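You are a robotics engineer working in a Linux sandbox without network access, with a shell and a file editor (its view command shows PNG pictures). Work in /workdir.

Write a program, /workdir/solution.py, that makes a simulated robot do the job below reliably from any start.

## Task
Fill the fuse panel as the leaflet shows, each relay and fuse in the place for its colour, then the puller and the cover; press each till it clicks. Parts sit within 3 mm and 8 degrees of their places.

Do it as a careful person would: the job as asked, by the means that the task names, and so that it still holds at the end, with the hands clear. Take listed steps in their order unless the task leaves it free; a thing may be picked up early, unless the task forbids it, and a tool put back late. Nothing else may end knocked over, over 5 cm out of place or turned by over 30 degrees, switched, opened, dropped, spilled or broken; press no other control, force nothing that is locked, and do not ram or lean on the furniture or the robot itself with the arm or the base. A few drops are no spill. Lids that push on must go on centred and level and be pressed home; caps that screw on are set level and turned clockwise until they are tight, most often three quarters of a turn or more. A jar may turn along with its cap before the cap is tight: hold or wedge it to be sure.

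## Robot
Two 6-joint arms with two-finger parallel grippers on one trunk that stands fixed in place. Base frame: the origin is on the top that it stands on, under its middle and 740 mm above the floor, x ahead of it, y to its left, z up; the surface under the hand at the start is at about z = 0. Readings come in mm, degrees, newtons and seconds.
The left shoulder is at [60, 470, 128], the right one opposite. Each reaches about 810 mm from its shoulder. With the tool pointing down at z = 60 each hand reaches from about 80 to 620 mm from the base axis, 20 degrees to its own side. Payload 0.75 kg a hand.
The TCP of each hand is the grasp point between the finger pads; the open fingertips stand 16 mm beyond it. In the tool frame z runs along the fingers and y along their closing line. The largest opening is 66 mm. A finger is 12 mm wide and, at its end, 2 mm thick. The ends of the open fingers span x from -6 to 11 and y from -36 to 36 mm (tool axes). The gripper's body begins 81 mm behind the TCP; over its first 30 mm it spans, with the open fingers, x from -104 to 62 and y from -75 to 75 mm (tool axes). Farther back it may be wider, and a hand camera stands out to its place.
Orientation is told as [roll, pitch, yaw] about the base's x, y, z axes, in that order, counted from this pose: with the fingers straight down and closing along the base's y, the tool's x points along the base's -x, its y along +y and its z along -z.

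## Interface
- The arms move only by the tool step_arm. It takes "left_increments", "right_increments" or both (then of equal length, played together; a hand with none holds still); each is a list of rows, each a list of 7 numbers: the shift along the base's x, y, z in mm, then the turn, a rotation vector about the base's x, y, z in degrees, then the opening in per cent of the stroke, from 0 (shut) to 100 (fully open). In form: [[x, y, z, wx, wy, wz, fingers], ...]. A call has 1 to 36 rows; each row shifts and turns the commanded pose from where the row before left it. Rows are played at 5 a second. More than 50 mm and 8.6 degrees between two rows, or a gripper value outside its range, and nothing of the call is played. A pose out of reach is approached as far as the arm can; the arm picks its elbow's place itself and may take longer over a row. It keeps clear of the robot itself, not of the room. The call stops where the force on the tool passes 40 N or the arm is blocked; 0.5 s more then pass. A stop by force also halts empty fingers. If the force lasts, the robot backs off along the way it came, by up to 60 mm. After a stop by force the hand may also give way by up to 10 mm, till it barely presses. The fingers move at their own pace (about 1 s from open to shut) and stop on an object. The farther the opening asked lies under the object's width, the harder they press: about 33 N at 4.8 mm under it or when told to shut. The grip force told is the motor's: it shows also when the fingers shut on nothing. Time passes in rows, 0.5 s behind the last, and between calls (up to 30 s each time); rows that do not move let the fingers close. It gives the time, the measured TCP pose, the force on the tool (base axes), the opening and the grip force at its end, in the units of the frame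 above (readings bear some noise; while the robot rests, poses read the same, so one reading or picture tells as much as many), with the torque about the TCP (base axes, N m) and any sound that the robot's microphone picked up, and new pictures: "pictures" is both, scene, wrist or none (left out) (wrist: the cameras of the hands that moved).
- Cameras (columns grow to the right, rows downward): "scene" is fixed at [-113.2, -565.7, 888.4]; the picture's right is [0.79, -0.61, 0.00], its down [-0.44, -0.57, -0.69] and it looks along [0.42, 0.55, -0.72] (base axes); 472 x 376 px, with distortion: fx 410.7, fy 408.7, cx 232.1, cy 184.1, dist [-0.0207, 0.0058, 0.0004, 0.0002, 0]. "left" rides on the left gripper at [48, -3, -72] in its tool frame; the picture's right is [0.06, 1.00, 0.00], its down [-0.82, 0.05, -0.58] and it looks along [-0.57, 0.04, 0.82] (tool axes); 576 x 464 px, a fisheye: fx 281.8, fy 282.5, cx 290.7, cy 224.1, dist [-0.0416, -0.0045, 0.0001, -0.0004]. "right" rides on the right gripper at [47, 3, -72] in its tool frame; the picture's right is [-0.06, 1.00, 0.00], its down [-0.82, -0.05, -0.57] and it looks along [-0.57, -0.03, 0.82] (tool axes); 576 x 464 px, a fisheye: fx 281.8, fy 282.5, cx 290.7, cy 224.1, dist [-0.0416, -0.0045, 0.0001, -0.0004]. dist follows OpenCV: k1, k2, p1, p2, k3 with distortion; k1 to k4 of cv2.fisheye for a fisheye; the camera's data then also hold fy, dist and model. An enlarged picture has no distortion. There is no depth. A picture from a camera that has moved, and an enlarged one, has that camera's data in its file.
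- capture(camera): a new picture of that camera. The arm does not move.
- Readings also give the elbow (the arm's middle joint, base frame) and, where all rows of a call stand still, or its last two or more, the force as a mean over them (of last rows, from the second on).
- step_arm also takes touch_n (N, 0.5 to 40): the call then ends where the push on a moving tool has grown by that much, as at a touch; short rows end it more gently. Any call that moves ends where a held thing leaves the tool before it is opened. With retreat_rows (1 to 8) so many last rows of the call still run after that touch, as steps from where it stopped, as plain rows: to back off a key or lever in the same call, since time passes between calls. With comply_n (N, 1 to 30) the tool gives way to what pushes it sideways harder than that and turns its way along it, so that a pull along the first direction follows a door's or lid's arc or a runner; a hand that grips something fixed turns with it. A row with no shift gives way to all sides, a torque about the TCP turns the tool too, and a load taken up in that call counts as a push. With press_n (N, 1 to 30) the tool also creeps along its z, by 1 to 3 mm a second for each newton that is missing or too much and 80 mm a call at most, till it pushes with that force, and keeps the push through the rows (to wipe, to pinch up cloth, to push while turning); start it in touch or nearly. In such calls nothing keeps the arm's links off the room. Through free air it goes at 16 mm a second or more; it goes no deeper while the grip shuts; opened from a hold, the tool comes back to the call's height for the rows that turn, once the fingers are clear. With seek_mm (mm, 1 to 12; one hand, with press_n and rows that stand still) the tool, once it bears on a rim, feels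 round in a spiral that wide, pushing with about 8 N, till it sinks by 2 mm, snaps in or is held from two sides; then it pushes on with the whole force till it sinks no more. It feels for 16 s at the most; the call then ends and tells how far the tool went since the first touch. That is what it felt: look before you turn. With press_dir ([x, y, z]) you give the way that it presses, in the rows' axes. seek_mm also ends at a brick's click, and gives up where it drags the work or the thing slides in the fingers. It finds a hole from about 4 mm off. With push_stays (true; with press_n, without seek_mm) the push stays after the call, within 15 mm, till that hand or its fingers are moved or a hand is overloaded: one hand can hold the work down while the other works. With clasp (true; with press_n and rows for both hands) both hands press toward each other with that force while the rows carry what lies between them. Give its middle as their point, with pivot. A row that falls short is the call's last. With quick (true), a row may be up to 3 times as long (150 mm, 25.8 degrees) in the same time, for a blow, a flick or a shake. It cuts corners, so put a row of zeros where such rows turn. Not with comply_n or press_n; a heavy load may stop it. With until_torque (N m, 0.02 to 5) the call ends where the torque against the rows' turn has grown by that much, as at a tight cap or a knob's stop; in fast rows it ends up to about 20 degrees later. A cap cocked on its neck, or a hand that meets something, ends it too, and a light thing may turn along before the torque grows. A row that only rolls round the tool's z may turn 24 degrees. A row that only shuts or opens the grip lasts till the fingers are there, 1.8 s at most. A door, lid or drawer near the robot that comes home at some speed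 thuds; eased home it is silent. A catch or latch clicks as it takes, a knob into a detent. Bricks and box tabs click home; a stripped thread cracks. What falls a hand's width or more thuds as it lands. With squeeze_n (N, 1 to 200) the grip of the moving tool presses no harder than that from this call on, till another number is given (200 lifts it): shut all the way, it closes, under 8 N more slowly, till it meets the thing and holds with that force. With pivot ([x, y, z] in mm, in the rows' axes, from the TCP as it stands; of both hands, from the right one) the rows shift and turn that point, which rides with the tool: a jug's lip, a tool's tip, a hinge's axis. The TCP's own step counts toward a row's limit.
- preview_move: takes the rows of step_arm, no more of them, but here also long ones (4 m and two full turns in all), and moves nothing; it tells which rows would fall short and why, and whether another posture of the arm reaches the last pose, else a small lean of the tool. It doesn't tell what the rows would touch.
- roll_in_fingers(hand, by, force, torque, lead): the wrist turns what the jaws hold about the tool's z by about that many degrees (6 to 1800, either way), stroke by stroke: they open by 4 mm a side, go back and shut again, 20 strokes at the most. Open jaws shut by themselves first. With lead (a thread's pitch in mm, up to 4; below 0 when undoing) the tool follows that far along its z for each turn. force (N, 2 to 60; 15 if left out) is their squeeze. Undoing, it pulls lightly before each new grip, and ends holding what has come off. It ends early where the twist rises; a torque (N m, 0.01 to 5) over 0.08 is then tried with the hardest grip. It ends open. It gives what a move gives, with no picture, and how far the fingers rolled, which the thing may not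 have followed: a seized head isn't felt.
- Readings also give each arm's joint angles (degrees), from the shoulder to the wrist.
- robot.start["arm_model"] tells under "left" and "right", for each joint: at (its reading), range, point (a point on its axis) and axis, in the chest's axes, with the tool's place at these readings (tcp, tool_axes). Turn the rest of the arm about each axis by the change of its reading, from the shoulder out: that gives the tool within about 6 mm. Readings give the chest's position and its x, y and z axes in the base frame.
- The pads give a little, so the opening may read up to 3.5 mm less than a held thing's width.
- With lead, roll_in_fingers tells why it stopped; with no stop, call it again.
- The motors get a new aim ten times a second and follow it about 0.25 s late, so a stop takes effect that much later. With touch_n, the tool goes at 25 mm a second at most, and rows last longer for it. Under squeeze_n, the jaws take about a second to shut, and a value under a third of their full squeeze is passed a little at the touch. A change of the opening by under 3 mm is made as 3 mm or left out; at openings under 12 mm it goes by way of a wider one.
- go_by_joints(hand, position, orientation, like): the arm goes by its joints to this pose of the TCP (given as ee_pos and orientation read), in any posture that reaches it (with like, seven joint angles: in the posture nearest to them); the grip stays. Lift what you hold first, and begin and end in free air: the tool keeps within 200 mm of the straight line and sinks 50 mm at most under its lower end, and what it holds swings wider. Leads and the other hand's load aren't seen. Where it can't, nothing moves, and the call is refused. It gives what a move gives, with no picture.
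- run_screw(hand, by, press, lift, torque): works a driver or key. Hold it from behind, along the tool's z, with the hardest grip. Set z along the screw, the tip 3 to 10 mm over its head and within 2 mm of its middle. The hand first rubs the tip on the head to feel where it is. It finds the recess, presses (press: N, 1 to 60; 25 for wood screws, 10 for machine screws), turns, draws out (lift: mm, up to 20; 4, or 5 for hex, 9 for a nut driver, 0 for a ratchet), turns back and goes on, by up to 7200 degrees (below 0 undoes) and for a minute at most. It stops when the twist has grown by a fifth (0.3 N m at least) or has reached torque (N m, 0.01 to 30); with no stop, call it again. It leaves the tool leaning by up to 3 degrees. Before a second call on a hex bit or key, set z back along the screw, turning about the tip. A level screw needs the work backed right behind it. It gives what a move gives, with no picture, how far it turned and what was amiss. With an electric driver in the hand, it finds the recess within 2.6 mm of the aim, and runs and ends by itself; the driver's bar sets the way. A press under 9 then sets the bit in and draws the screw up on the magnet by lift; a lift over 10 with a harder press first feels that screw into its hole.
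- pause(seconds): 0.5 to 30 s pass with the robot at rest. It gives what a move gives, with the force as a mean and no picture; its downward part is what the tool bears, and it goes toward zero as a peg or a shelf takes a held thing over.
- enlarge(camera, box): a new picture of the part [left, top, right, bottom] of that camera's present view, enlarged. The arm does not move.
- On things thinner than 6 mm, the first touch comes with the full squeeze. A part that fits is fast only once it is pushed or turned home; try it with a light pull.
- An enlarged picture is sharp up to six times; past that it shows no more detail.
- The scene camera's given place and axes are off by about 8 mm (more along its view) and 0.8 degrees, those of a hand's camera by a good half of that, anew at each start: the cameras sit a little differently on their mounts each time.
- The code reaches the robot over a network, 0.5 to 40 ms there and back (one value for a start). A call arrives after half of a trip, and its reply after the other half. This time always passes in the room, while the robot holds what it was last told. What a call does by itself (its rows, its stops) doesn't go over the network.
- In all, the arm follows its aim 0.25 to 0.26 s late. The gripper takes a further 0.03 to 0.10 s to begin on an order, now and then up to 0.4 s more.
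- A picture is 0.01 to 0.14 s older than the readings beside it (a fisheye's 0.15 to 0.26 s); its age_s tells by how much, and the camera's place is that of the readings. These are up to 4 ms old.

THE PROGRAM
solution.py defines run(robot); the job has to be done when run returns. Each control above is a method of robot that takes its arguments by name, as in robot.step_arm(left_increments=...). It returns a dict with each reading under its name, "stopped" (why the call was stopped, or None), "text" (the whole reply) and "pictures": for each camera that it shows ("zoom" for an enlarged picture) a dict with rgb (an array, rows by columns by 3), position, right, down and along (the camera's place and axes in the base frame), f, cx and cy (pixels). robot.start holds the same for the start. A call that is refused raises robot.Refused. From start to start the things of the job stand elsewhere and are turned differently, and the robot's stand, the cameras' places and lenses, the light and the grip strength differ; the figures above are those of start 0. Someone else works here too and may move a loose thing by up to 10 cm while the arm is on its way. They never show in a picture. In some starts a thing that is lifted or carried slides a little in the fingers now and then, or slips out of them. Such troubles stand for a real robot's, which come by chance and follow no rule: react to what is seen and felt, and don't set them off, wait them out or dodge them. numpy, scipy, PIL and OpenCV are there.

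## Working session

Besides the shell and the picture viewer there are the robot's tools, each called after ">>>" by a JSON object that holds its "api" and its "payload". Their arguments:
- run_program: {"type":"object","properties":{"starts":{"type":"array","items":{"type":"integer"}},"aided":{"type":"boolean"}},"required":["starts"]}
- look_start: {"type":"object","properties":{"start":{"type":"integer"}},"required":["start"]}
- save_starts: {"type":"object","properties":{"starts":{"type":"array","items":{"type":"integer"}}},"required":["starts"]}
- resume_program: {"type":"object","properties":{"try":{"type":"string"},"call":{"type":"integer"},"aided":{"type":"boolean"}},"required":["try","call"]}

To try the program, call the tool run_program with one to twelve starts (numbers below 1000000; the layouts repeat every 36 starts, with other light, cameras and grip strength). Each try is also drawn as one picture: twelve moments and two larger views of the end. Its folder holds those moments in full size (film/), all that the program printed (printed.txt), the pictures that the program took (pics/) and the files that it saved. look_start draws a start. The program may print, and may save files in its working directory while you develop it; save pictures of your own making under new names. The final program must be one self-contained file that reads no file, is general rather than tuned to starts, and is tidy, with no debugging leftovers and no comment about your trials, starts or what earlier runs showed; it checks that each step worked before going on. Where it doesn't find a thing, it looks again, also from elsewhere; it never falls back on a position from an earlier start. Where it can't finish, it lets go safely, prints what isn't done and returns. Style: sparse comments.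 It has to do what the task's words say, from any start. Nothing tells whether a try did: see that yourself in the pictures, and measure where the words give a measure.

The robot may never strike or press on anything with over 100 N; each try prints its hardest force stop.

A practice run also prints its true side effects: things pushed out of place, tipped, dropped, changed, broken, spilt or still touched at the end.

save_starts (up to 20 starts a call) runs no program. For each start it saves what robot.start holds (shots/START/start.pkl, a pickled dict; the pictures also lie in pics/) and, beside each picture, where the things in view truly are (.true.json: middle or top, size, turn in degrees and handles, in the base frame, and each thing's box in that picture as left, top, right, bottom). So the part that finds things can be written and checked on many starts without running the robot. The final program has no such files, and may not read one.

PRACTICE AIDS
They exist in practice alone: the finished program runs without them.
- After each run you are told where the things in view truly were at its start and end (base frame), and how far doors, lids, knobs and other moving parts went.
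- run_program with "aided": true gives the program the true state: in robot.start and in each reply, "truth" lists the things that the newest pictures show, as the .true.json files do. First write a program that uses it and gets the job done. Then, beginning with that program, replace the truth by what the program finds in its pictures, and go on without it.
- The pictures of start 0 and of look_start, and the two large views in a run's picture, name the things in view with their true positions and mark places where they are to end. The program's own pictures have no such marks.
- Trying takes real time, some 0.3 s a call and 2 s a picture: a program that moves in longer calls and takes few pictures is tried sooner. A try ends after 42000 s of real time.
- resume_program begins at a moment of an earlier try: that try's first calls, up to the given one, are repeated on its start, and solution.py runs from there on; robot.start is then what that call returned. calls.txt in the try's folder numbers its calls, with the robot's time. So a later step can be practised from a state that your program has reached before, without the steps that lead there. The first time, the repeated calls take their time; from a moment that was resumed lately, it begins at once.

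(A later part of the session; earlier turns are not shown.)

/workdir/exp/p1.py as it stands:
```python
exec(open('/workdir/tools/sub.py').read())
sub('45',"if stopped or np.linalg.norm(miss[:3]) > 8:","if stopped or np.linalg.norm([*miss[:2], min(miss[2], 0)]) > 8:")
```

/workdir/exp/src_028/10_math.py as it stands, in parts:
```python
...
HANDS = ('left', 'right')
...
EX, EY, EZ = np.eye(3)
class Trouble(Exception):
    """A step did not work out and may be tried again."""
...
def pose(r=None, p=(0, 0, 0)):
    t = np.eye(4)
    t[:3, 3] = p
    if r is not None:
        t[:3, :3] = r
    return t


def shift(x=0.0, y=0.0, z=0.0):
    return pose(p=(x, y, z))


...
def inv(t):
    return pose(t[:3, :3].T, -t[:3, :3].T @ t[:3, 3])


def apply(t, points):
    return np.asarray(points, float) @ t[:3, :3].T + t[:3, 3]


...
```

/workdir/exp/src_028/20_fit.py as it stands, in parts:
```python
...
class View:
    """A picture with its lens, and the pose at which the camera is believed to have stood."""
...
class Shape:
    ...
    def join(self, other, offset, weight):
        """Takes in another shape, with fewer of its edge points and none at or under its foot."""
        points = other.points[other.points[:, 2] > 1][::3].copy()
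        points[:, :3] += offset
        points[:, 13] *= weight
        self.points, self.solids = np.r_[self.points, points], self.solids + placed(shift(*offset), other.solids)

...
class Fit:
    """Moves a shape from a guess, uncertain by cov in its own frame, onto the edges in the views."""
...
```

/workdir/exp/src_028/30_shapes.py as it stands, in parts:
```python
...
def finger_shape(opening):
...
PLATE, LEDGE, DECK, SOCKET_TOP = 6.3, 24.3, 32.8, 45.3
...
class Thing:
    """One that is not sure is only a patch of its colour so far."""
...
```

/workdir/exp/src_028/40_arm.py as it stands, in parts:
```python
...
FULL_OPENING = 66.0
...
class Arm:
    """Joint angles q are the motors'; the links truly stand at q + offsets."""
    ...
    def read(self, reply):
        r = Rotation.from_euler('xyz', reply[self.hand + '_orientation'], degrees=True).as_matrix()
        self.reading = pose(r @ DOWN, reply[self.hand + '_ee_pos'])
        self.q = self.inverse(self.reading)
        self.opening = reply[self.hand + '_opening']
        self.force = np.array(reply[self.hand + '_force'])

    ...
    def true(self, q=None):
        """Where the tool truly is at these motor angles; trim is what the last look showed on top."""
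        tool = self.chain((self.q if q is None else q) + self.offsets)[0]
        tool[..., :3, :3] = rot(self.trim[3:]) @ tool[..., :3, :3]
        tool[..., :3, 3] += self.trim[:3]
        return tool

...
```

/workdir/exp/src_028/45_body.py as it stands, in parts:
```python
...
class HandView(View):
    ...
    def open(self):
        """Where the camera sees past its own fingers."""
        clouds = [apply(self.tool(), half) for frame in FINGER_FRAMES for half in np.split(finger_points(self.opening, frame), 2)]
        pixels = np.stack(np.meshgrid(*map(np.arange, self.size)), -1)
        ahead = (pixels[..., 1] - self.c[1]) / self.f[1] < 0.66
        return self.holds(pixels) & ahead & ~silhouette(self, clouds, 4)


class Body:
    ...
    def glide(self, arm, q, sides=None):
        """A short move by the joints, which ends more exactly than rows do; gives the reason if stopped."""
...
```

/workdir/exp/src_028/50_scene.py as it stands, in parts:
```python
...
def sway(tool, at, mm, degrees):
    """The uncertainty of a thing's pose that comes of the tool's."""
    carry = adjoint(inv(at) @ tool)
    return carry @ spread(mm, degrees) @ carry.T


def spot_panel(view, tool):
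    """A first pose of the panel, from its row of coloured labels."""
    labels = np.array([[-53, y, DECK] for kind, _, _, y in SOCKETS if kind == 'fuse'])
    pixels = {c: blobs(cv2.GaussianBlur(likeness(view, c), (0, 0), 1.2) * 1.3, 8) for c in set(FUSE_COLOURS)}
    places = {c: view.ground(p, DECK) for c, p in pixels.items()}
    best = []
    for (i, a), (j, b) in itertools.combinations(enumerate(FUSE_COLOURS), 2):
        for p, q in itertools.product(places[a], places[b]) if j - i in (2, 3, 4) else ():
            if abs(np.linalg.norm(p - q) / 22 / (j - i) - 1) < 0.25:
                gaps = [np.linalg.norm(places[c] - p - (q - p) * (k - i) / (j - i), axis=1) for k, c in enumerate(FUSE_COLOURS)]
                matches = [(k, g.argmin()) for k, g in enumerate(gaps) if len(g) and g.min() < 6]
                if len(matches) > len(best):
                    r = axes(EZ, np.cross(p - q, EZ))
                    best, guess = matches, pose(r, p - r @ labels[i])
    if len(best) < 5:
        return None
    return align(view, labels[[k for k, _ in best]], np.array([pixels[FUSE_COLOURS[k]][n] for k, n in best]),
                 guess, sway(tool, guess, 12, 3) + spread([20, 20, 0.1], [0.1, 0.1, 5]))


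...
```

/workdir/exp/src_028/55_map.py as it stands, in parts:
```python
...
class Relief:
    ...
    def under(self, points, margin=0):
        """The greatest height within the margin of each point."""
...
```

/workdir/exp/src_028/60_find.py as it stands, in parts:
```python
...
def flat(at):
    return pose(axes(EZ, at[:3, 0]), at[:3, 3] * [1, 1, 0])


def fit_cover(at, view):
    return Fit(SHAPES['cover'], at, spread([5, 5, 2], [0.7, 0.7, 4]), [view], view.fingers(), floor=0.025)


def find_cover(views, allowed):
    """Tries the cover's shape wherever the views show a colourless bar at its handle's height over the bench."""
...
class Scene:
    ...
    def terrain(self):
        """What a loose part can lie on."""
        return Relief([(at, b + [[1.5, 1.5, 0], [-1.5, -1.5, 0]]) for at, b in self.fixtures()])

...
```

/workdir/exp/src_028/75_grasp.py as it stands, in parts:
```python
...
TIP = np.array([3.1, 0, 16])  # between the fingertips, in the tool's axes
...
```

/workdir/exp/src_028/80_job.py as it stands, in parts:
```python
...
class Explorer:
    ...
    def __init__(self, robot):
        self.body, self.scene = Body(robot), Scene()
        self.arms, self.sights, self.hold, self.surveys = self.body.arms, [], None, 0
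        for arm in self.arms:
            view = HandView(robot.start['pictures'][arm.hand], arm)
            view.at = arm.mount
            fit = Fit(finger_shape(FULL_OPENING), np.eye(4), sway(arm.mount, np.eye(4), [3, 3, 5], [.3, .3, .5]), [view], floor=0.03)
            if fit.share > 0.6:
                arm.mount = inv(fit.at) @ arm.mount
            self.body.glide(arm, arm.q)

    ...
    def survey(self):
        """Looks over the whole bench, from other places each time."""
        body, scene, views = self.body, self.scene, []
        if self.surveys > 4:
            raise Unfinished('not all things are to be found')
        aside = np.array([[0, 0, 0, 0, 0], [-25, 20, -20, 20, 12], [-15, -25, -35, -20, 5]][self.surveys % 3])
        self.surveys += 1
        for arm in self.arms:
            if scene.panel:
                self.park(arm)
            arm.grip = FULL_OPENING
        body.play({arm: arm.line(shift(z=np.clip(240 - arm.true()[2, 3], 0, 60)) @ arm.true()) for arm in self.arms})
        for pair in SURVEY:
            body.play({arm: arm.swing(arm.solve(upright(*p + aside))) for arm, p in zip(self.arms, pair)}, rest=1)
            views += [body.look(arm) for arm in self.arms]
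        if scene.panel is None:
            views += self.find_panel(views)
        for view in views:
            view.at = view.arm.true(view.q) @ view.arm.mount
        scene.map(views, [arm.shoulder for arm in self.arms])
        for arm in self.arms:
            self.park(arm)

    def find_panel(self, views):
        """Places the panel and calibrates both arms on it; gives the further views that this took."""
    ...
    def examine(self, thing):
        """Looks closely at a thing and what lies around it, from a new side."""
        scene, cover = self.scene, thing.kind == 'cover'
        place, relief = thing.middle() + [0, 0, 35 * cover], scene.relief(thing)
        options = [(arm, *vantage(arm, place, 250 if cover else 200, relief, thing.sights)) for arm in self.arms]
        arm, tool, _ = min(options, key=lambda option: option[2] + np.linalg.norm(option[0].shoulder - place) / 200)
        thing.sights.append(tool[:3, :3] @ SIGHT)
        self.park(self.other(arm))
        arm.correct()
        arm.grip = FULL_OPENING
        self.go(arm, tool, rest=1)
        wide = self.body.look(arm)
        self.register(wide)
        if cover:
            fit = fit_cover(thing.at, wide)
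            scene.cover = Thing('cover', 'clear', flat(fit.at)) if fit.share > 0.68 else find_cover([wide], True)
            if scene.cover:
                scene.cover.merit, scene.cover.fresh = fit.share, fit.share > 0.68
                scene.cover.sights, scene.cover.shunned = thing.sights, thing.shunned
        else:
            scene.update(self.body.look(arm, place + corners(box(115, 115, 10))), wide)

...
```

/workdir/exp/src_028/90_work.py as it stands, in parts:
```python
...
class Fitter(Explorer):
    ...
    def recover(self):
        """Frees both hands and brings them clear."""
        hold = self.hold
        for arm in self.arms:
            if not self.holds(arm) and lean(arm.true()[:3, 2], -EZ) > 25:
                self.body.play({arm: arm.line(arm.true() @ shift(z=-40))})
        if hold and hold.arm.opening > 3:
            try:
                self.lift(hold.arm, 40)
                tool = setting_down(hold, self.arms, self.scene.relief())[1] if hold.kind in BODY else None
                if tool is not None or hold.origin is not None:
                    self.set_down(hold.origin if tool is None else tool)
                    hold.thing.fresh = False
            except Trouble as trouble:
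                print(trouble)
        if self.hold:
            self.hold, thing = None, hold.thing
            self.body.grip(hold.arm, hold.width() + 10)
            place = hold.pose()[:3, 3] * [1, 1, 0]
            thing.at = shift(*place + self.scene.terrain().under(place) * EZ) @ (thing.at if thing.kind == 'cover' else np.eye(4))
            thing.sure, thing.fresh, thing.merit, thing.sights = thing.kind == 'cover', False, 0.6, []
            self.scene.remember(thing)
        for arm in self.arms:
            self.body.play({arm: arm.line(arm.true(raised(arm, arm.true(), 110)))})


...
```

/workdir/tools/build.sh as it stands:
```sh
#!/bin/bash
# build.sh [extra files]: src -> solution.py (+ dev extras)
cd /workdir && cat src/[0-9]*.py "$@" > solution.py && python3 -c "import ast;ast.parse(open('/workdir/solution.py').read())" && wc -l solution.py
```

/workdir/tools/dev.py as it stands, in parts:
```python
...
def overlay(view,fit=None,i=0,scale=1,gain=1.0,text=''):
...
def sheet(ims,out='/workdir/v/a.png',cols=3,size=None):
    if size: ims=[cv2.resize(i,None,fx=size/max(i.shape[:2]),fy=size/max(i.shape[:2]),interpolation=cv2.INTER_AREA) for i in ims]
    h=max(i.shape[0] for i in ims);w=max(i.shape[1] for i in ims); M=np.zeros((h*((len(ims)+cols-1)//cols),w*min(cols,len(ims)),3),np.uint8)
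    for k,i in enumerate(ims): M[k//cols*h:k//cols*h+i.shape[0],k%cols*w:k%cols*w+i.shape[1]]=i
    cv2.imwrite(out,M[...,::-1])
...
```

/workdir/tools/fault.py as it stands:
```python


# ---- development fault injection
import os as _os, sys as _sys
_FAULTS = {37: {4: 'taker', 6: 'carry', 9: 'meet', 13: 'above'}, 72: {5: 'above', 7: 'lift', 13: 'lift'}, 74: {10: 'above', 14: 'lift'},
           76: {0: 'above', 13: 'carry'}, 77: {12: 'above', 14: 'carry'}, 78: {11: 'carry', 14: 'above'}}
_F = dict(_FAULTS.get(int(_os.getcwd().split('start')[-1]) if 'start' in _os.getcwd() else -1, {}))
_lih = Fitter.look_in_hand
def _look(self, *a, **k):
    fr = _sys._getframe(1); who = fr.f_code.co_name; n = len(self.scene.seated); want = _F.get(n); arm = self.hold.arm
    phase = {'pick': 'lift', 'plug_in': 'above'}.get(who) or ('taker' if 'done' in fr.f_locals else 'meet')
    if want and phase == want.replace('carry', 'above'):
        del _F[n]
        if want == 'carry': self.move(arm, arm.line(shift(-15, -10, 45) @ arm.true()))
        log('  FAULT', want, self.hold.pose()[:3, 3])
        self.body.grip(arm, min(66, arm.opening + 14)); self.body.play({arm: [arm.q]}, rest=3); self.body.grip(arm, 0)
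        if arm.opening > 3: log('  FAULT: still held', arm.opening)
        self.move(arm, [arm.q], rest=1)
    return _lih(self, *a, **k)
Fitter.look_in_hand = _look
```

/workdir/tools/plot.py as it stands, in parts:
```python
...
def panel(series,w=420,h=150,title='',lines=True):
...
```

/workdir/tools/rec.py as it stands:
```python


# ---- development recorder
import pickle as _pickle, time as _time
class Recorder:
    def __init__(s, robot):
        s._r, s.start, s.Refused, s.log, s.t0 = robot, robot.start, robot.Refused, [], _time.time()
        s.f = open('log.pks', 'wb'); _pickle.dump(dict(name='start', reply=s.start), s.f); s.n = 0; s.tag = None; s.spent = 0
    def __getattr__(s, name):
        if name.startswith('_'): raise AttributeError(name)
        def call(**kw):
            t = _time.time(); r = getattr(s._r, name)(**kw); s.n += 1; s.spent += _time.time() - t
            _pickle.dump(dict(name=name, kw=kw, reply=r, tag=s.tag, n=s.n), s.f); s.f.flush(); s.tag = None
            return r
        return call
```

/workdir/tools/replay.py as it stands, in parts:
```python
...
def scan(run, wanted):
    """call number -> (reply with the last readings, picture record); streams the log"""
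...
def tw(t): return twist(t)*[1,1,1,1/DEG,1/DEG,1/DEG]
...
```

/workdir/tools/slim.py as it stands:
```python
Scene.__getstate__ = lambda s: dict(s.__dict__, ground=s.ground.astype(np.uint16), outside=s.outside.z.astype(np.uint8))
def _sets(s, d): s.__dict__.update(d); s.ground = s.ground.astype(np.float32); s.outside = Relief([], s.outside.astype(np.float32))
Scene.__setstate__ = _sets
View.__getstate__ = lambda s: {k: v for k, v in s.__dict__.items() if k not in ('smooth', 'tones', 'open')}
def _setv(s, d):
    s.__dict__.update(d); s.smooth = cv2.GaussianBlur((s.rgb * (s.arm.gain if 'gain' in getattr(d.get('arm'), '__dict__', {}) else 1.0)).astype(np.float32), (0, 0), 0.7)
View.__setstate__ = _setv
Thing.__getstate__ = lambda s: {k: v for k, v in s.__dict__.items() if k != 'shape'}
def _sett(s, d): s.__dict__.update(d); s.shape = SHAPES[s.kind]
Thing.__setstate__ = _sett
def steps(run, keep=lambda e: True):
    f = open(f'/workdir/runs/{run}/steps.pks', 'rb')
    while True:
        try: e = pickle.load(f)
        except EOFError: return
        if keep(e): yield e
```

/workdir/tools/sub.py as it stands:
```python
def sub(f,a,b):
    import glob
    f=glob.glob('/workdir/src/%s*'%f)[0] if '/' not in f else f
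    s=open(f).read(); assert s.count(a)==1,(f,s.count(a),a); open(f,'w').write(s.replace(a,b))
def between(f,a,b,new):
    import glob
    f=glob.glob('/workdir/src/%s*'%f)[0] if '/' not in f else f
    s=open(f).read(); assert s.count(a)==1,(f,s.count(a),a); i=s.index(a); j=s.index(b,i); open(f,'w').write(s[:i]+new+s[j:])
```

View /workdir/v/a.png

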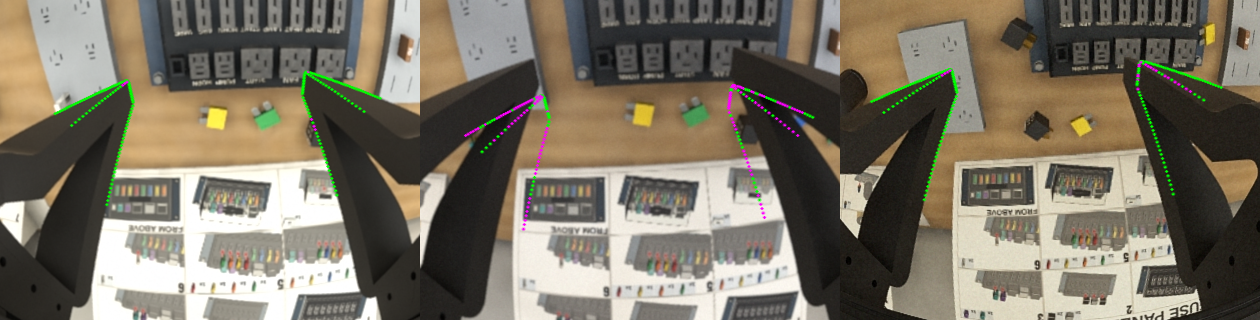

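```bash
cd /workdir; cat > exp/m2.py <<'E'
exec(open('/workdir/tools/replay.py').read())
ims=[]; shape=finger_shape(FULL_OPENING)
for r in sorted(glob.glob('/workdir/runs/02[5678]*')):
    start,got=scan(r.split('/')[-1],set(range(1,19))); o=[]
    for h in HANDS:
        arm=Arm(start,h); V=[View(e['reply']['pictures'][h],gain=arm.gain) for n,(l,e) in got.items() if e['name']=='capture' and e['kw']['camera']==h]
        view=HandView(start['pictures'][h],arm); view.at=arm.mount
        cov=sway(arm.mount,np.eye(4),[3,3,5],[.3,.3,.5])
        old=Fit(shape,np.eye(4),cov,[view],floor=0.03)
        view.smooth=np.percentile([v.smooth for v in V+[view]],70,axis=0).astype(np.float32); t=time.time()
        F=sorted([Fit(shape,shift(*d),cov,[view],floor=0.03) for d in itertools.product((-7,0,7),repeat=3)],key=lambda f:-f.score)
        fit=F[0]; agree=sum(np.linalg.norm((f.at-fit.at)[:3,3])<1.5 for f in F)
        rival=max([f.score for f in F if np.linalg.norm((f.at-fit.at)[:3,3])>2.5],default=0)
        o.append('%.2f %.2f/%.2f a%2d %s d%4.1f'%(fit.share,fit.score,rival,agree,' '.join('%5.1f'%x for x in tw(fit.at)),np.linalg.norm(apply(fit.at,TIP)-apply(old.at,TIP))))
        if h=='right' and r[-2:] in ('74','77','38'): view.rgb=view.smooth.clip(0,255).astype(np.uint8); ims.append(overlay(view,fit,text=r[-11:]))
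    print(r[-2:],' | '.join(o))
print(len(V),time.time()-t)
sheet([i[100:420,80:500] for i in ims],'v/a.png',3)
E
python3 exp/m2.py
```

```text
12 0.99 0.85/0.57 a15  -2.8   0.7  -5.0   0.5  -0.1  -0.2 d 0.1 | 0.99 0.84/0.64 a14   1.9  -2.4   5.3  -0.3   0.0   0.1 d 0.0
14 0.99 0.85/0.59 a16  -1.4  -4.7  -1.8   0.1   0.1   0.2 d 0.0 | 0.99 0.85/0.65 a10   9.3   3.0  -1.6   0.1   0.1  -0.5 d 0.0
17 0.99 0.86/0.63 a15   4.0  -1.4   0.0   0.4   0.4  -0.8 d 0.0 | 0.99 0.85/0.66 a17  -0.3   0.7   3.6   0.0  -0.0  -0.5 d 0.0
18 0.99 0.85/0.62 a18  -1.8   2.0   4.7  -0.0   0.2   0.0 d 0.0 | 0.99 0.83/0.60 a11   0.0   0.7  -8.6  -0.1  -0.0  -0.3 d 0.1
19 0.99 0.87/0.68 a16  -5.2  -2.4   4.6   0.2   0.1   0.1 d 0.0 | 0.99 0.86/0.65 a16  -1.3  -5.5   1.7  -0.0  -0.3   0.3 d 0.1
t9 0.99 0.86/0.61 a18  -2.5   0.3   4.8   0.3   0.2   0.1 d 0.1 | 0.99 0.85/0.64 a16   3.7   1.7  -4.2   0.3  -0.1  -0.2 d 0.0
15 0.99 0.84/0.45 a11  -1.4   6.4  -8.1   0.5  -0.1  -0.4 d 0.0 | 0.99 0.86/0.39 a16   1.7  -4.7  -5.2   0.3   0.0  -0.1 d 0.0
16 0.99 0.84/0.60 a16   4.6  -1.8  -2.0  -0.3   0.0   0.0 d 0.0 | 0.99 0.85/0.66 a17  -4.9  -1.1   5.1  -0.2   0.1  -0.0 d 0.0
39 0.99 0.87/0.62 a17   1.5  -3.0  -1.8   0.4  -0.3  -0.3 d 0.1 | 0.99 0.86/0.65 a18   5.0  -2.4  -1.5  -0.1  -0.3   0.0 d 0.1
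46 0.99 0.86/0.62 a18   1.5  -3.0  -2.2  -0.0  -0.0  -0.1 d 0.1 | 0.99 0.84/0.63 a15  -6.5  -2.8   4.3  -0.1   0.2  -0.1 d 0.1
48 0.99 0.84/0.60 a17  -1.8  -3.0  -0.2   0.6   0.1   0.2 d 0.0 | 0.99 0.87/0.68 a14  -1.8   0.3   5.4  -0.2  -0.0  -0.1 d 0.0
54 0.99 0.84/0.63 a18   3.5   0.6   2.3  -0.1  -0.1   0.2 d 0.1 | 0.99 0.84/0.61 a20  -1.5   1.2   0.9  -0.1   0.2  -0.1 d 0.0
36 0.99 0.86/0.60 a13  -6.4  -3.9   2.0   0.5   0.3  -0.2 d 0.0 | 0.98 0.82/0.49 a12  -3.5  -5.1  -4.2   0.4  -0.2   0.1 d 0.1
37 0.99 0.85/0.65 a19  -2.7  -0.8   2.7   0.2  -0.2   0.0 d 0.0 | 0.99 0.84/0.63 a15   4.2   1.8   1.0  -0.4  -0.2  -0.3 d 0.0
38 0.98 0.82/0.59 a17   3.2   1.1  -3.8  -0.1  -0.0  -0.4 d 0.1 | 0.99 0.83/0.61 a17  -3.8   2.4   4.4  -0.3   0.0  -0.1 d 0.1
40 0.99 0.84/0.65 a10  -6.4   5.1  11.8  -0.1   0.3   0.0 d 0.1 | 0.99 0.87/0.67 a18  -2.1  -0.8   2.1   0.3  -0.1   0.2 d 0.1
41 0.99 0.85/0.61 a10   6.1  -4.5  -6.6   0.1   0.1   0.3 d 0.0 | 0.99 0.82/0.62 a12   3.8   3.9   2.2  -0.0  -0.2  -0.4 d 0.0
42 0.99 0.86/0.67 a19   2.4   1.1   1.6  -0.2   0.1   0.3 d 0.0 | 0.99 0.87/0.63 a18   4.0  -3.4  -6.8  -0.1   0.2   0.1 d 0.1
37 0.99 0.85/0.65 a19  -2.7  -0.8   2.7   0.2  -0.2   0.0 d 0.0 | 0.99 0.84/0.63 a16   4.2   1.8   1.0  -0.4  -0.2  -0.3 d 0.0
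72 0.99 0.85/0.59 a10  -8.8  -4.3   0.2   0.2   0.0   0.0 d 0.1 | 0.99 0.85/0.62 a16   3.1   2.3  -3.4  -0.2   0.2  -0.5 d 0.1
74 0.99 0.83/0.46 a18  -1.4  -0.2   0.5   0.1   0.3  -0.2 d 0.0 | 0.99 0.82/0.61 a 7  11.3   2.0  -1.7  -0.1  -0.3  -0.1 d14.1
76 0.99 0.85/0.66 a16   0.8   4.1   0.3  -0.3   0.1   0.2 d 0.0 | 0.99 0.83/0.60 a20   2.6  -0.7   0.3   0.1   0.4   0.2 d 0.0
77 0.99 0.85/0.66 a15   3.9   2.8  -3.7   0.2  -0.3   0.1 d 0.1 | 0.99 0.85/0.68 a10  -0.2  -5.1   9.0  -0.2   0.0  -0.2 d 9.4
78 0.99 0.85/0.60 a15   5.6   0.0 -11.1   0.0   0.1   0.4 d 0.1 | 0.99 0.86/0.63 a19   1.8   0.8   2.1  -0.4  -0.1   0.1 d 0.1
5 0.7788670063018799
```

View /workdir/v/a.png

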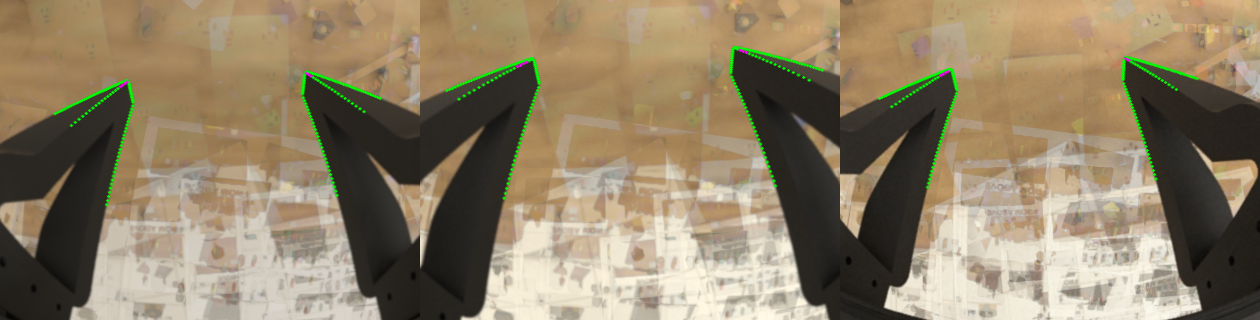

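```bash
cd /workdir; python3 - <<'E'
exec(open('/workdir/tools/sub.py').read())
between('80',"            view = HandView(robot.start['pictures'][arm.hand], arm)","            self.body.glide(arm, arm.q)","")
sub('80',"""        if scene.panel is None:
            views += self.find_panel(views)
""","""        if scene.panel is None:
            for arm in self.arms:
                place_camera(arm, [view for view in views if view.arm is arm])
            views += self.find_panel(views)
""")
sub('50',"""def spot_panel(view, tool):""",'''def place_camera(arm, views):
    """Corrects the camera's place on the hand by the open fingers, which stay put from view to view."""
    lens, shape, cov = arm.lens, finger_shape(FULL_OPENING), sway(arm.mount, np.eye(4), [3, 3, 5], [0.3, 0.3, 0.5])
    lens.at, lens.smooth = arm.mount, np.percentile([view.smooth for view in views], 70, axis=0).astype(np.float32)
    fits = [Fit(shape, shift(*off), cov, [lens], floor=0.03) for off in itertools.product((-12, -4, 4, 12), repeat=3)]
    fit = max(fits, key=lambda fit: fit.score)
    if fit.share < 0.8:
        raise Trouble(f'the fingers of the {arm.hand} hand are not to be made out')
    arm.mount = inv(fit.at) @ arm.mount
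    for view in views:
        view.at = arm.true(view.q) @ arm.mount


def spot_panel(view, tool):''')
E
sed -n '/def __init__/,/def other/p' src/80_job.py; grep -v -e push -e ' grip ' -e stripe -e line_up runs/028_start37/trace.txt | awk '/INSTALL 9 /{p=1} p' | cut -c1-200 | head -60;  grep -v -e push -e ' grip ' -e stripe -e line_up runs/028_start78/trace.txt | awk '/INSTALL 14 /{p=1} p' | cut -c1-200 | head -24
```

```text
    def __init__(self, robot):
        self.body, self.scene = Body(robot), Scene()
        self.arms, self.sights, self.hold, self.surveys = self.body.arms, [], None, 0
        for arm in self.arms:
            self.body.glide(arm, arm.q)

    def other(self, arm):
[597] INSTALL 9 ('fuse', 'red') t=916 real=831 wait=781
[597]   examine red[126, 117, 4]0.93
[600]     fit sight left 0.82 n620 [-0.5 -1.6  1.3 -0.2 -0.  -0. ]
[601]     seen red[124, 119, 4]0.95 orange[123, 83, 4]0.84
[601]   pick red[124, 119, 4]0.95 left axis 0 open+10 tilt 0 skew 0
[603]     fit behold left 0.85 n144 [ 0.9 -0.9  0.6 -0.1 -0.2 -0.1]
[609]     fit look_in_hand left 0.92 n149 [-0.1  0.2 -0.9 -4.   0.8 -0.3]
[609]   hand over at [210.   0. 120.]
[611]   FAULT meet [208.4   1.6 116.1]
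[615] TROUBLE the red fuse slipped out of the left hand
[615]   recover
[618]   examine red?[209, 2, 11]0.60
[620]     fit sight left 0.81 n698 [-1.  -0.5  1.3 -0.1  0.   0.1]
[621]     seen orange[123, 83, 4]0.84 red?[152, 21, 5]0.30
[621]   examine red?[152, 21, 5]0.30
[623]     fit sight left 0.84 n847 [-0.8 -0.1  1.6 -0.  -0.3  0.2]
[624]     seen orange[123, 83, 4]0.84 red[147, 19, 4]1.00
[624]   pick red[147, 19, 4]1.00 left axis 0 open+10 tilt 0 skew 0
[626]     fit behold left 0.86 n146 [-0.8 -0.6  1.7  0.3  0.3  0.3]
[632]     fit look_in_hand left 0.92 n134 [ 0.1 -1.2  0.2 -4.2 -0.1 -0.3]
[632]   hand over at [210.   0. 120.]
[634]     fit look_in_hand left 0.94 n139 [-0.1  0.2 -0.1 -0.9  0.2  0.5]
[638]     fit hand_over right 0.94 n69 [ 2.   0.1 -2.6  0.  -0.1  0.6]
[647]     fit look_in_hand right 0.93 n105 [-1.3  0.8 -0.8  2.4  0.5  0.1]
[647]   plug in right axis 1 depth 11.2 yaw 1
[650]     fit look_in_hand right 0.90 n102 [-0.2  0.1  0.4  0.3  0.2  0. ]
[651]     fit sight right 0.92 n519 [ 0.   0.1  0.1  0.3 -0.   0.1]
[659]     fit sight right 0.94 n473 [ 0.1  0.2  0.1  0.1 -0.1  0.1]
[667]   plugged True
[667] INSTALL 10 ('fuse', 'yellow') t=1021 real=940 wait=885
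[667]   examine yellow[323, 45, 56]0.78
[670]     fit sight left 0.84 n867 [-0.9 -0.2  0.2 -0.   0.4  0. ]
[671]     seen yellow[322, 47, 44]0.86
[671] TROUBLE there is no way to take it
[671]   recover
[673]   examine yellow[322, 47, 44]0.86
[675]     fit sight left 0.84 n743 [-1.5 -1.1 -0.1  0.1  0.6 -0.1]
[676]     seen yellow[323, 46, 44]0.82
[676] TROUBLE there is no way to take it
[676]   recover
[678]   examine yellow[323, 46, 44]0.82
[681]     fit sight right 0.82 n707 [-0.7  0.   0.  -0.2  0.3  0.3]
[682]     seen yellow[322, 47, 44]0.81 brown?[330, 217, 30]-0.00
[682] TROUBLE there is no way to take it
[682]   recover
[684]   examine yellow[322, 47, 44]0.81
[687]     fit sight left 0.83 n866 [ 0.3 -2.6  0.7 -0.4  0.2 -0. ]
[688]     seen brown?[330, 217, 30]-0.00 yellow?[322, 52, 44]0.52
[688] TROUBLE there is no way to take it
[688]   recover
[690]   examine yellow[322, 52, 44]0.52
[693]     fit sight left 0.77 n731 [-1.4 -1.1  0.  -0.1  0.   0.1]
[694]     seen brown?[330, 217, 30]-0.00
[713] survey 11 [316.3  32.7   0.   -0.   -0.    0.2] [array([ 1.4, -0.3,  0.7, -4.2, -0.4,  0.3]), array([ 1.1, -0.1,  0.3, -3. , -0.8,  0.4])] carriers [array([ 335.2, -175.5]), array([325.3, 249.5]
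[713]   examine yellow?[327, 47, 40]0.89
[715]     fit sight left 0.82 n745 [ 0.1 -1.4  0.5 -0.2  0.3  0.2]
[716]     seen yellow[322, 48, 44]0.86
[716] TROUBLE there is no way to take it
[716]   recover
[718]   examine yellow[322, 48, 44]0.86
[802] INSTALL 14 ('cover', 'clear') t=1191 real=1142 wait=1079
[802]   examine clear[395, 488, 29]0.91
[805]     fit sight left 0.78 n29 [ 3.5  0.8 -2.1  0.2 -0.2  0.3]
[805]     fit fit_cover left 0.97 n398 [ 0.4  0.  -0.1 -0.2  0.1 -0. ]
[805]   pick clear[394, 488, 29]0.97 left axis 0 open+10 tilt 0 skew 0
[807]     fit behold left 1.00 n199 [-0.7  0.7  0.9 -0.1  0.2  0.1]
[813]     fit look_in_hand left 0.96 n221 [ 0.2 -1.6  1.5  0.1 -0.1 -0.2]
[813]   plug in left axis 0 depth 15.5 yaw 89
[814]   FAULT above [315.4  80.6  46.3]
[818] TROUBLE the clear cover slipped out of the left hand
[818]   recover
[821]   examine clear[710, 568, 63]0.60
[824]     fit sight left 0.00 n0 [0. 0. 0. 0. 0. 0.]
[824]     fit fit_cover left 0.12 n68 [ 6.   0.6 -0.9  0.   0.3  2.7]
[843] survey 10 [315.1  78.7  -0.    0.   -0.   -1.1] [array([-0.4, -0. , -0.2, -1.4, -1.4, -2.2]), array([-0.2, -0.3,  0.5, -2.2,  2.3, -0.5])] carriers [array([ 300.9, -140.9]), array([329.4, 294.6]
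[861] survey 10 [315.1  78.7  -0.    0.   -0.   -1.1] [array([-0.4, -0. , -0.2, -1.4, -1.4, -2.2]), array([-0.2, -0.3,  0.5, -2.2,  2.3, -0.5])] carriers [array([ 300.8, -141.1]), array([328.9, 294.3]
[879] survey 10 [315.1  78.7  -0.    0.   -0.   -1.1] [array([-0.4, -0. , -0.2, -1.4, -1.4, -2.2]), array([-0.2, -0.3,  0.5, -2.2,  2.3, -0.5])] carriers [array([ 300.7, -140.8]), array([329.1, 294.4]
[897] survey 10 [315.1  78.7  -0.    0.   -0.   -1.1] [array([-0.4, -0. , -0.2, -1.4, -1.4, -2.2]), array([-0.2, -0.3,  0.5, -2.2,  2.3, -0.5])] carriers [array([ 300.6, -140.9]), array([329.7, 294.3]
[897] END real=1274
```

```bash
cd /workdir; python3 - <<'E'
exec(open('/workdir/tools/sub.py').read())
sub('90',"""            thing.at = shift(*place + self.scene.terrain().under(place) * EZ) @ (thing.at if thing.kind == 'cover' else np.eye(4))
""","""            thing.at = flat(hold.pose()) if thing.kind == 'cover' else shift(*place + self.scene.terrain().under(place) * EZ)
""")
between('80',"            fit = fit_cover(thing.at, wide)","            if scene.cover:","""            seat = scene.panel.at @ shift(z=LEDGE + 2)
            fit = fit_cover(seat if np.linalg.norm((seat - thing.at)[:2, 3]) < 30 else thing.at, wide)
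            at = fit.at if fit.at[2, 3] > LEDGE / 2 else flat(fit.at)
            scene.cover = Thing('cover', 'clear', at) if fit.share > 0.68 else find_cover([wide], True)
""")
between('/workdir/tools/fault.py',"_FAULTS = ","_F = ","""_FAULTS = {74: {10: 'above', 14: 'lift'}, 77: {12: 'above', 14: 'carry'}, 78: {13: 'above', 14: 'above'}}
""")
E
tools/build.sh tools/rec.py tools/trace.py tools/fault.py; cp -r src exp/src_029
```

```text
2326 solution.py
```

>>> {"api": "run_program", "payload": {"starts": [74,77,78,79,80,81]}}

```text
start 74: the program ran to its end; ended at 1252 s after 835 calls; force stops 0; side effects: none; picture: runs/029_start74/film.png
truly, at the start (base frame, mm): cube relay middle [455.0, 125.0, 14.0], turned 84.0 degrees; cube relay middle [117.0, -114.0, 14.0], turned -141.0 degrees; cube relay middle [139.0, -178.0, 14.0], turned -139.0 degrees; slim relay middle [153.0, -3.0, 8.0], turned -163.0 degrees; slim relay middle [470.0, -264.0, 8.0], turned 170.0 degrees; maxi fuse middle [383.0, 350.0, 4.0], turned -69.0 degrees; maxi fuse middle [429.0, -21.0, 4.0], turned -102.0 degrees; maxi fuse middle [456.0, 207.0, 4.0], turned 56.0 degrees; maxi fuse middle [430.0, 46.0, 4.0], turned -151.0 degrees; maxi fuse middle [180.0, 320.0, 4.0], turned 100.0 degrees; maxi fuse middle [331.0, 348.0, 4.0], turned 9.0 degrees; maxi fuse middle [153.0, 46.0, 4.0], turned -11.0 degrees; maxi fuse middle [485.0, 289.0, 4.0], turned 26.0 degrees; fuse puller middle [381.0, -206.0, 25.0], turned -90.0 degrees; panel cover middle [327.0, 481.0, 38.0], turned -179.0 degrees; spare fuse middle [325.0, 218.0, 21.0], turned -90.0 degrees
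truly, at the end (base frame, mm): cube relay middle [343.0, 29.0, 52.0], turned -89.0 degrees; cube relay middle [343.0, 68.0, 53.0], turned -89.0 degrees; cube relay middle [343.0, 107.0, 52.0], turned -89.0 degrees; slim relay middle [343.0, -3.0, 53.0], turned -90.0 degrees; slim relay middle [343.0, -28.0, 52.0], turned -90.0 degrees; maxi fuse middle [289.0, -20.0, 51.0], turned 90.0 degrees; maxi fuse middle [289.0, 90.0, 50.0], turned -90.0 degrees; maxi fuse middle [289.0, 68.0, 50.0], turned 90.0 degrees; maxi fuse middle [289.0, 46.0, 50.0], turned -90.0 degrees; maxi fuse middle [288.0, 24.0, 51.0], turned -90.0 degrees; maxi fuse middle [289.0, 2.0, 50.0], turned -90.0 degrees; maxi fuse middle [289.0, 112.0, 50.0], turned 90.0 degrees; maxi fuse middle [289.0, -42.0, 50.0], turned 90.0 degrees; fuse puller middle [343.0, -50.0, 53.0], turned 90.0 degrees; panel cover middle [315.0, 35.0, 62.0], turned 90.0 degrees; filter element middle [255.0, -420.0, 31.0], turned -90.0 degrees
black cube: it does not lie as expected
yellow fuse: the yellow fuse slipped out of the right hand
clear cover: the clear cover slipped out of the left hand

start 77: the program ran to its end; ended at 1324 s after 923 calls; force stops 0; side effects: none; picture: runs/029_start77/film.png
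truly, at the start (base frame, mm): cube relay middle [465.0, -88.0, 14.0], turned 46.0 degrees; cube relay middle [200.0, 151.0, 14.0], turned 94.0 degrees; cube relay middle [323.0, -98.0, 19.0], turned -90.0 degrees; slim relay middle [155.0, -253.0, 8.0], turned 12.0 degrees; slim relay middle [152.0, 14.0, 8.0], turned -70.0 degrees; maxi fuse middle [401.0, 98.0, 4.0], turned 110.0 degrees; maxi fuse middle [329.0, 158.0, 12.0], turned 90.0 degrees; maxi fuse middle [482.0, 93.0, 4.0], turned 83.0 degrees; maxi fuse middle [447.0, 183.0, 4.0], turned -95.0 degrees; maxi fuse middle [220.0, -3.0, 4.0], turned -82.0 degrees; maxi fuse middle [470.0, -21.0, 4.0], turned 118.0 degrees; maxi fuse middle [189.0, 292.0, 4.0], turned 49.0 degrees; maxi fuse middle [512.0, 250.0, 4.0], turned -108.0 degrees; fuse puller middle [434.0, -247.0, 25.0], turned -91.0 degrees; panel cover middle [384.0, 448.0, 38.0], turned -141.0 degrees; spare fuse middle [325.0, 218.0, 21.0], turned -90.0 degrees
truly, at the end (base frame, mm): cube relay middle [343.0, 29.0, 53.0], turned -91.0 degrees; cube relay middle [343.0, 68.0, 52.0], turned -91.0 degrees; cube relay middle [343.0, 107.0, 53.0], turned -91.0 degrees; slim relay middle [343.0, -3.0, 52.0], turned -90.0 degrees; slim relay middle [343.0, -28.0, 52.0], turned -90.0 degrees; maxi fuse middle [289.0, 112.0, 50.0], turned -90.0 degrees; maxi fuse middle [289.0, 2.0, 51.0], turned 90.0 degrees; maxi fuse middle [289.0, 68.0, 50.0], turned 90.0 degrees; maxi fuse middle [289.0, 46.0, 50.0], turned 90.0 degrees; maxi fuse middle [289.0, 24.0, 50.0], turned 90.0 degrees; maxi fuse middle [289.0, 90.0, 50.0], turned -90.0 degrees; maxi fuse middle [289.0, -20.0, 50.0], turned 90.0 degrees; maxi fuse middle [289.0, -42.0, 50.0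], turned 90.0 degrees; fuse puller middle [343.0, -50.0, 53.0], turned 90.0 degrees; panel cover middle [293.0, 23.0, 67.0], turned -89.0 degrees; filter element middle [255.0, -420.0, 31.0], turned -90.0 degrees
grey cube: it does not lie as expected
green fuse: it does not lie as expected
green fuse: the green fuse slipped out of the right hand
clear cover: the clear cover slipped out of the left hand
Giving up: not all things are to be found. Not done: clear cover

start 78: the program ran to its end; ended at 1335 s after 921 calls; force stops 0; side effects: none; picture: runs/029_start78/film.png
truly, at the start (base frame, mm): cube relay middle [223.0, 16.0, 14.0], turned 178.0 degrees; cube relay middle [465.0, -14.0, 14.0], turned 89.0 degrees; cube relay middle [94.0, 3.0, 14.0], turned -114.0 degrees; slim relay middle [149.0, 60.0, 8.0], turned -108.0 degrees; slim relay middle [137.0, -96.0, 8.0], turned 88.0 degrees; maxi fuse middle [156.0, 147.0, 4.0], turned -35.0 degrees; maxi fuse middle [445.0, 285.0, 4.0], turned -78.0 degrees; maxi fuse middle [429.0, 50.0, 4.0], turned -136.0 degrees; maxi fuse middle [440.0, 233.0, 4.0], turned 115.0 degrees; maxi fuse middle [326.0, 214.0, 9.0], turned 90.0 degrees; maxi fuse middle [154.0, 358.0, 4.0], turned -33.0 degrees; maxi fuse middle [397.0, 233.0, 4.0], turned 164.0 degrees; maxi fuse middle [436.0, 139.0, 4.0], turned 104.0 degrees; fuse puller middle [366.0, -149.0, 25.0], turned -78.0 degrees; panel cover middle [388.0, 494.0, 38.0], turned 54.0 degrees; relay carrier middle [306.0, -134.0, 8.0], turned -78.0 degrees
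truly, at the end (base frame, mm): cube relay middle [343.0, 79.0, 52.0], turned -89.0 degrees; cube relay middle [343.0, 118.0, 52.0], turned -90.0 degrees; cube relay middle [343.0, 157.0, 52.0], turned -89.0 degrees; slim relay middle [343.0, 48.0, 53.0], turned -90.0 degrees; slim relay middle [343.0, 22.0, 52.0], turned -90.0 degrees; maxi fuse middle [289.0, 162.0, 50.0], turned 90.0 degrees; maxi fuse middle [289.0, 140.0, 50.0], turned 90.0 degrees; maxi fuse middle [289.0, 118.0, 50.0], turned -90.0 degrees; maxi fuse middle [289.0, 8.0, 50.0], turned -90.0 degrees; maxi fuse middle [289.0, 74.0, 50.0], turned -90.0 degrees; maxi fuse middle [289.0, 52.0, 50.0], turned 90.0 degrees; maxi fuse middle [289.0, 30.0, 50.0], turned -90.0 degrees; maxi fuse middle [289.0, 96.0, 50.0], turned -90.0 degrees; fuse puller middle [343.0, 0.0, 53.0], turned -90.0 degrees; panel cover middle [315.0, 85.0, 62.0], turned -90.0 degrees; filter element middle [255.0, -370.0, 31.0], turned -90.0 degrees
yellow fuse: something is in the way of the right hand
white puller: something is in the way of the right hand
clear cover: the clear cover slipped out of the left hand

start 79: the program ran to its end; ended at 1157 s after 790 calls; force stops 0; side effects: none; picture: runs/029_start79/film.png
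truly, at the start (base frame, mm): cube relay middle [450.0, 135.0, 14.0], turned -12.0 degrees; cube relay middle [388.0, -229.0, 14.0], turned -41.0 degrees; cube relay middle [107.0, -33.0, 14.0], turned -84.0 degrees; slim relay middle [348.0, -45.0, 13.0], turned -90.0 degrees; slim relay middle [452.0, -81.0, 8.0], turned 115.0 degrees; maxi fuse middle [478.0, 350.0, 4.0], turned 100.0 degrees; maxi fuse middle [170.0, 48.0, 4.0], turned 104.0 degrees; maxi fuse middle [166.0, 279.0, 4.0], turned -59.0 degrees; maxi fuse middle [417.0, 26.0, 4.0], turned 84.0 degrees; maxi fuse middle [200.0, 372.0, 4.0], turned 100.0 degrees; maxi fuse middle [484.0, 0.0, 4.0], turned -73.0 degrees; maxi fuse middle [464.0, 219.0, 4.0], turned 140.0 degrees; maxi fuse middle [445.0, 64.0, 4.0], turned -38.0 degrees; fuse puller middle [376.0, -157.0, 25.0], turned -87.0 degrees; panel cover middle [356.0, 486.0, 38.0], turned -94.0 degrees; relay carrier middle [318.0, -134.0, 8.0], turned -87.0 degrees
truly, at the end (base frame, mm): cube relay middle [343.0, 79.0, 52.0], turned -90.0 degrees; cube relay middle [343.0, 118.0, 53.0], turned -90.0 degrees; cube relay middle [343.0, 157.0, 52.0], turned -90.0 degrees; slim relay middle [343.0, 47.0, 52.0], turned -90.0 degrees; slim relay middle [343.0, 22.0, 52.0], turned -90.0 degrees; maxi fuse middle [289.0, 30.0, 50.0], turned -90.0 degrees; maxi fuse middle [289.0, 52.0, 50.0], turned -90.0 degrees; maxi fuse middle [289.0, 118.0, 50.0], turned 90.0 degrees; maxi fuse middle [289.0, 96.0, 50.0], turned -90.0 degrees; maxi fuse middle [289.0, 74.0, 50.0], turned -90.0 degrees; maxi fuse middle [289.0, 140.0, 50.0], turned 90.0 degrees; maxi fuse middle [289.0, 162.0, 50.0], turned -90.0 degrees; maxi fuse middle [289.0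, 8.0, 50.0], turned 90.0 degrees; fuse puller middle [343.0, 0.0, 53.0], turned -90.0 degrees; panel cover middle [315.0, 85.0, 62.0], turned 90.0 degrees; filter element middle [255.0, -370.0, 31.0], turned -90.0 degrees

start 80: the program ran to its end; ended at 1191 s after 806 calls; force stops 0; side effects: none; picture: runs/029_start80/film.png
truly, at the start (base frame, mm): cube relay middle [166.0, -34.0, 14.0], turned -168.0 degrees; cube relay middle [450.0, -136.0, 14.0], turned -15.0 degrees; cube relay middle [153.0, 27.0, 14.0], turned 17.0 degrees; slim relay middle [456.0, -59.0, 8.0], turned 86.0 degrees; slim relay middle [421.0, -302.0, 8.0], turned 82.0 degrees; maxi fuse middle [197.0, 83.0, 4.0], turned -138.0 degrees; maxi fuse middle [453.0, 168.0, 4.0], turned 62.0 degrees; maxi fuse middle [474.0, -9.0, 4.0], turned -124.0 degrees; maxi fuse middle [136.0, 344.0, 4.0], turned -174.0 degrees; maxi fuse middle [112.0, 249.0, 4.0], turned -113.0 degrees; maxi fuse middle [420.0, 75.0, 4.0], turned 175.0 degrees; maxi fuse middle [205.0, 241.0, 4.0], turned 38.0 degrees; maxi fuse middle [193.0, 175.0, 4.0], turned 23.0 degrees; fuse puller middle [375.0, -203.0, 25.0], turned -88.0 degrees; panel cover middle [349.0, 419.0, 38.0], turned -93.0 degrees; spare fuse middle [325.0, 218.0, 21.0], turned -90.0 degrees
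truly, at the end (base frame, mm): cube relay middle [343.0, 107.0, 53.0], turned -89.0 degrees; cube relay middle [343.0, 68.0, 52.0], turned -89.0 degrees; cube relay middle [343.0, 29.0, 53.0], turned -89.0 degrees; slim relay middle [343.0, -3.0, 53.0], turned -90.0 degrees; slim relay middle [343.0, -28.0, 52.0], turned -89.0 degrees; maxi fuse middle [289.0, 112.0, 50.0], turned -90.0 degrees; maxi fuse middle [289.0, 2.0, 50.0], turned 90.0 degrees; maxi fuse middle [289.0, 68.0, 50.0], turned -90.0 degrees; maxi fuse middle [289.0, -42.0, 50.0], turned 90.0 degrees; maxi fuse middle [289.0, 24.0, 50.0], turned -90.0 degrees; maxi fuse middle [289.0, 90.0, 50.0], turned -90.0 degrees; maxi fuse middle [289.0, -20.0, 50.0], turned 90.0 degrees; maxi fuse middle [289.0, 46.0, 50.0], turned 90.0 degrees; fuse puller middle [343.0, -50.0, 53.0], turned -89.0 degrees; panel cover middle [315.0, 35.0, 62.0], turned -90.0 degrees; filter element middle [255.0, -420.0, 31.0], turned -90.0 degrees
green fuse: the left hand was stopped: left hand out of reach, approached as far as the arm can
green fuse: the fingers missed it
green fuse: the left hand was stopped: left hand out of reach, approached as far as the arm can
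clear cover: the clear cover slipped out of the left hand

start 81: the program ran to its end; ended at 1139 s after 795 calls; force stops 0; side effects: none; picture: runs/029_start81/film.png
truly, at the start (base frame, mm): cube relay middle [179.0, -265.0, 14.0], turned 148.0 degrees; cube relay middle [164.0, -42.0, 14.0], turned -73.0 degrees; cube relay middle [307.0, -83.0, 20.0], turned -81.0 degrees; slim relay middle [474.0, -193.0, 8.0], turned -1.0 degrees; slim relay middle [441.0, -94.0, 8.0], turned 48.0 degrees; maxi fuse middle [584.0, 263.0, 4.0], turned -56.0 degrees; maxi fuse middle [339.0, 170.0, 6.0], turned 106.0 degrees; maxi fuse middle [445.0, 182.0, 4.0], turned 154.0 degrees; maxi fuse middle [468.0, 278.0, 4.0], turned 94.0 degrees; maxi fuse middle [459.0, 44.0, 4.0], turned 90.0 degrees; maxi fuse middle [119.0, 42.0, 4.0], turned 164.0 degrees; maxi fuse middle [456.0, 113.0, 4.0], turned -33.0 degrees; maxi fuse middle [89.0, 150.0, 4.0], turned 72.0 degrees; fuse puller middle [352.0, -203.0, 25.0], turned -94.0 degrees; panel cover middle [315.0, 441.0, 38.0], turned -139.0 degrees; spare fuse middle [325.0, 218.0, 21.0], turned -90.0 degrees
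truly, at the end (base frame, mm): cube relay middle [343.0, 107.0, 53.0], turned -90.0 degrees; cube relay middle [343.0, 68.0, 52.0], turned -90.0 degrees; cube relay middle [343.0, 29.0, 53.0], turned -90.0 degrees; slim relay middle [343.0, -3.0, 52.0], turned -90.0 degrees; slim relay middle [343.0, -28.0, 52.0], turned -90.0 degrees; maxi fuse middle [289.0, -20.0, 50.0], turned 90.0 degrees; maxi fuse middle [289.0, 2.0, 50.0], turned 90.0 degrees; maxi fuse middle [289.0, 68.0, 50.0], turned -90.0 degrees; maxi fuse middle [289.0, -42.0, 50.0], turned -90.0 degrees; maxi fuse middle [289.0, 24.0, 50.0], turned 90.0 degrees; maxi fuse middle [289.0, 90.0, 50.0], turned -90.0 degrees; maxi fuse middle [289.0, 112.0, 50.0], turned 90.0 degrees; maxi fuse middle [289.0, 46.0, 50.0], turned -90.0 degrees; fuse puller middle [343.0, -50.0, 53.0], turned 90.0 degrees; panel cover middle [315.0, 35.0, 62.0], turned 90.0 degrees; filter element middle [255.0, -420.0, 31.0], turned -90.0 degrees
```

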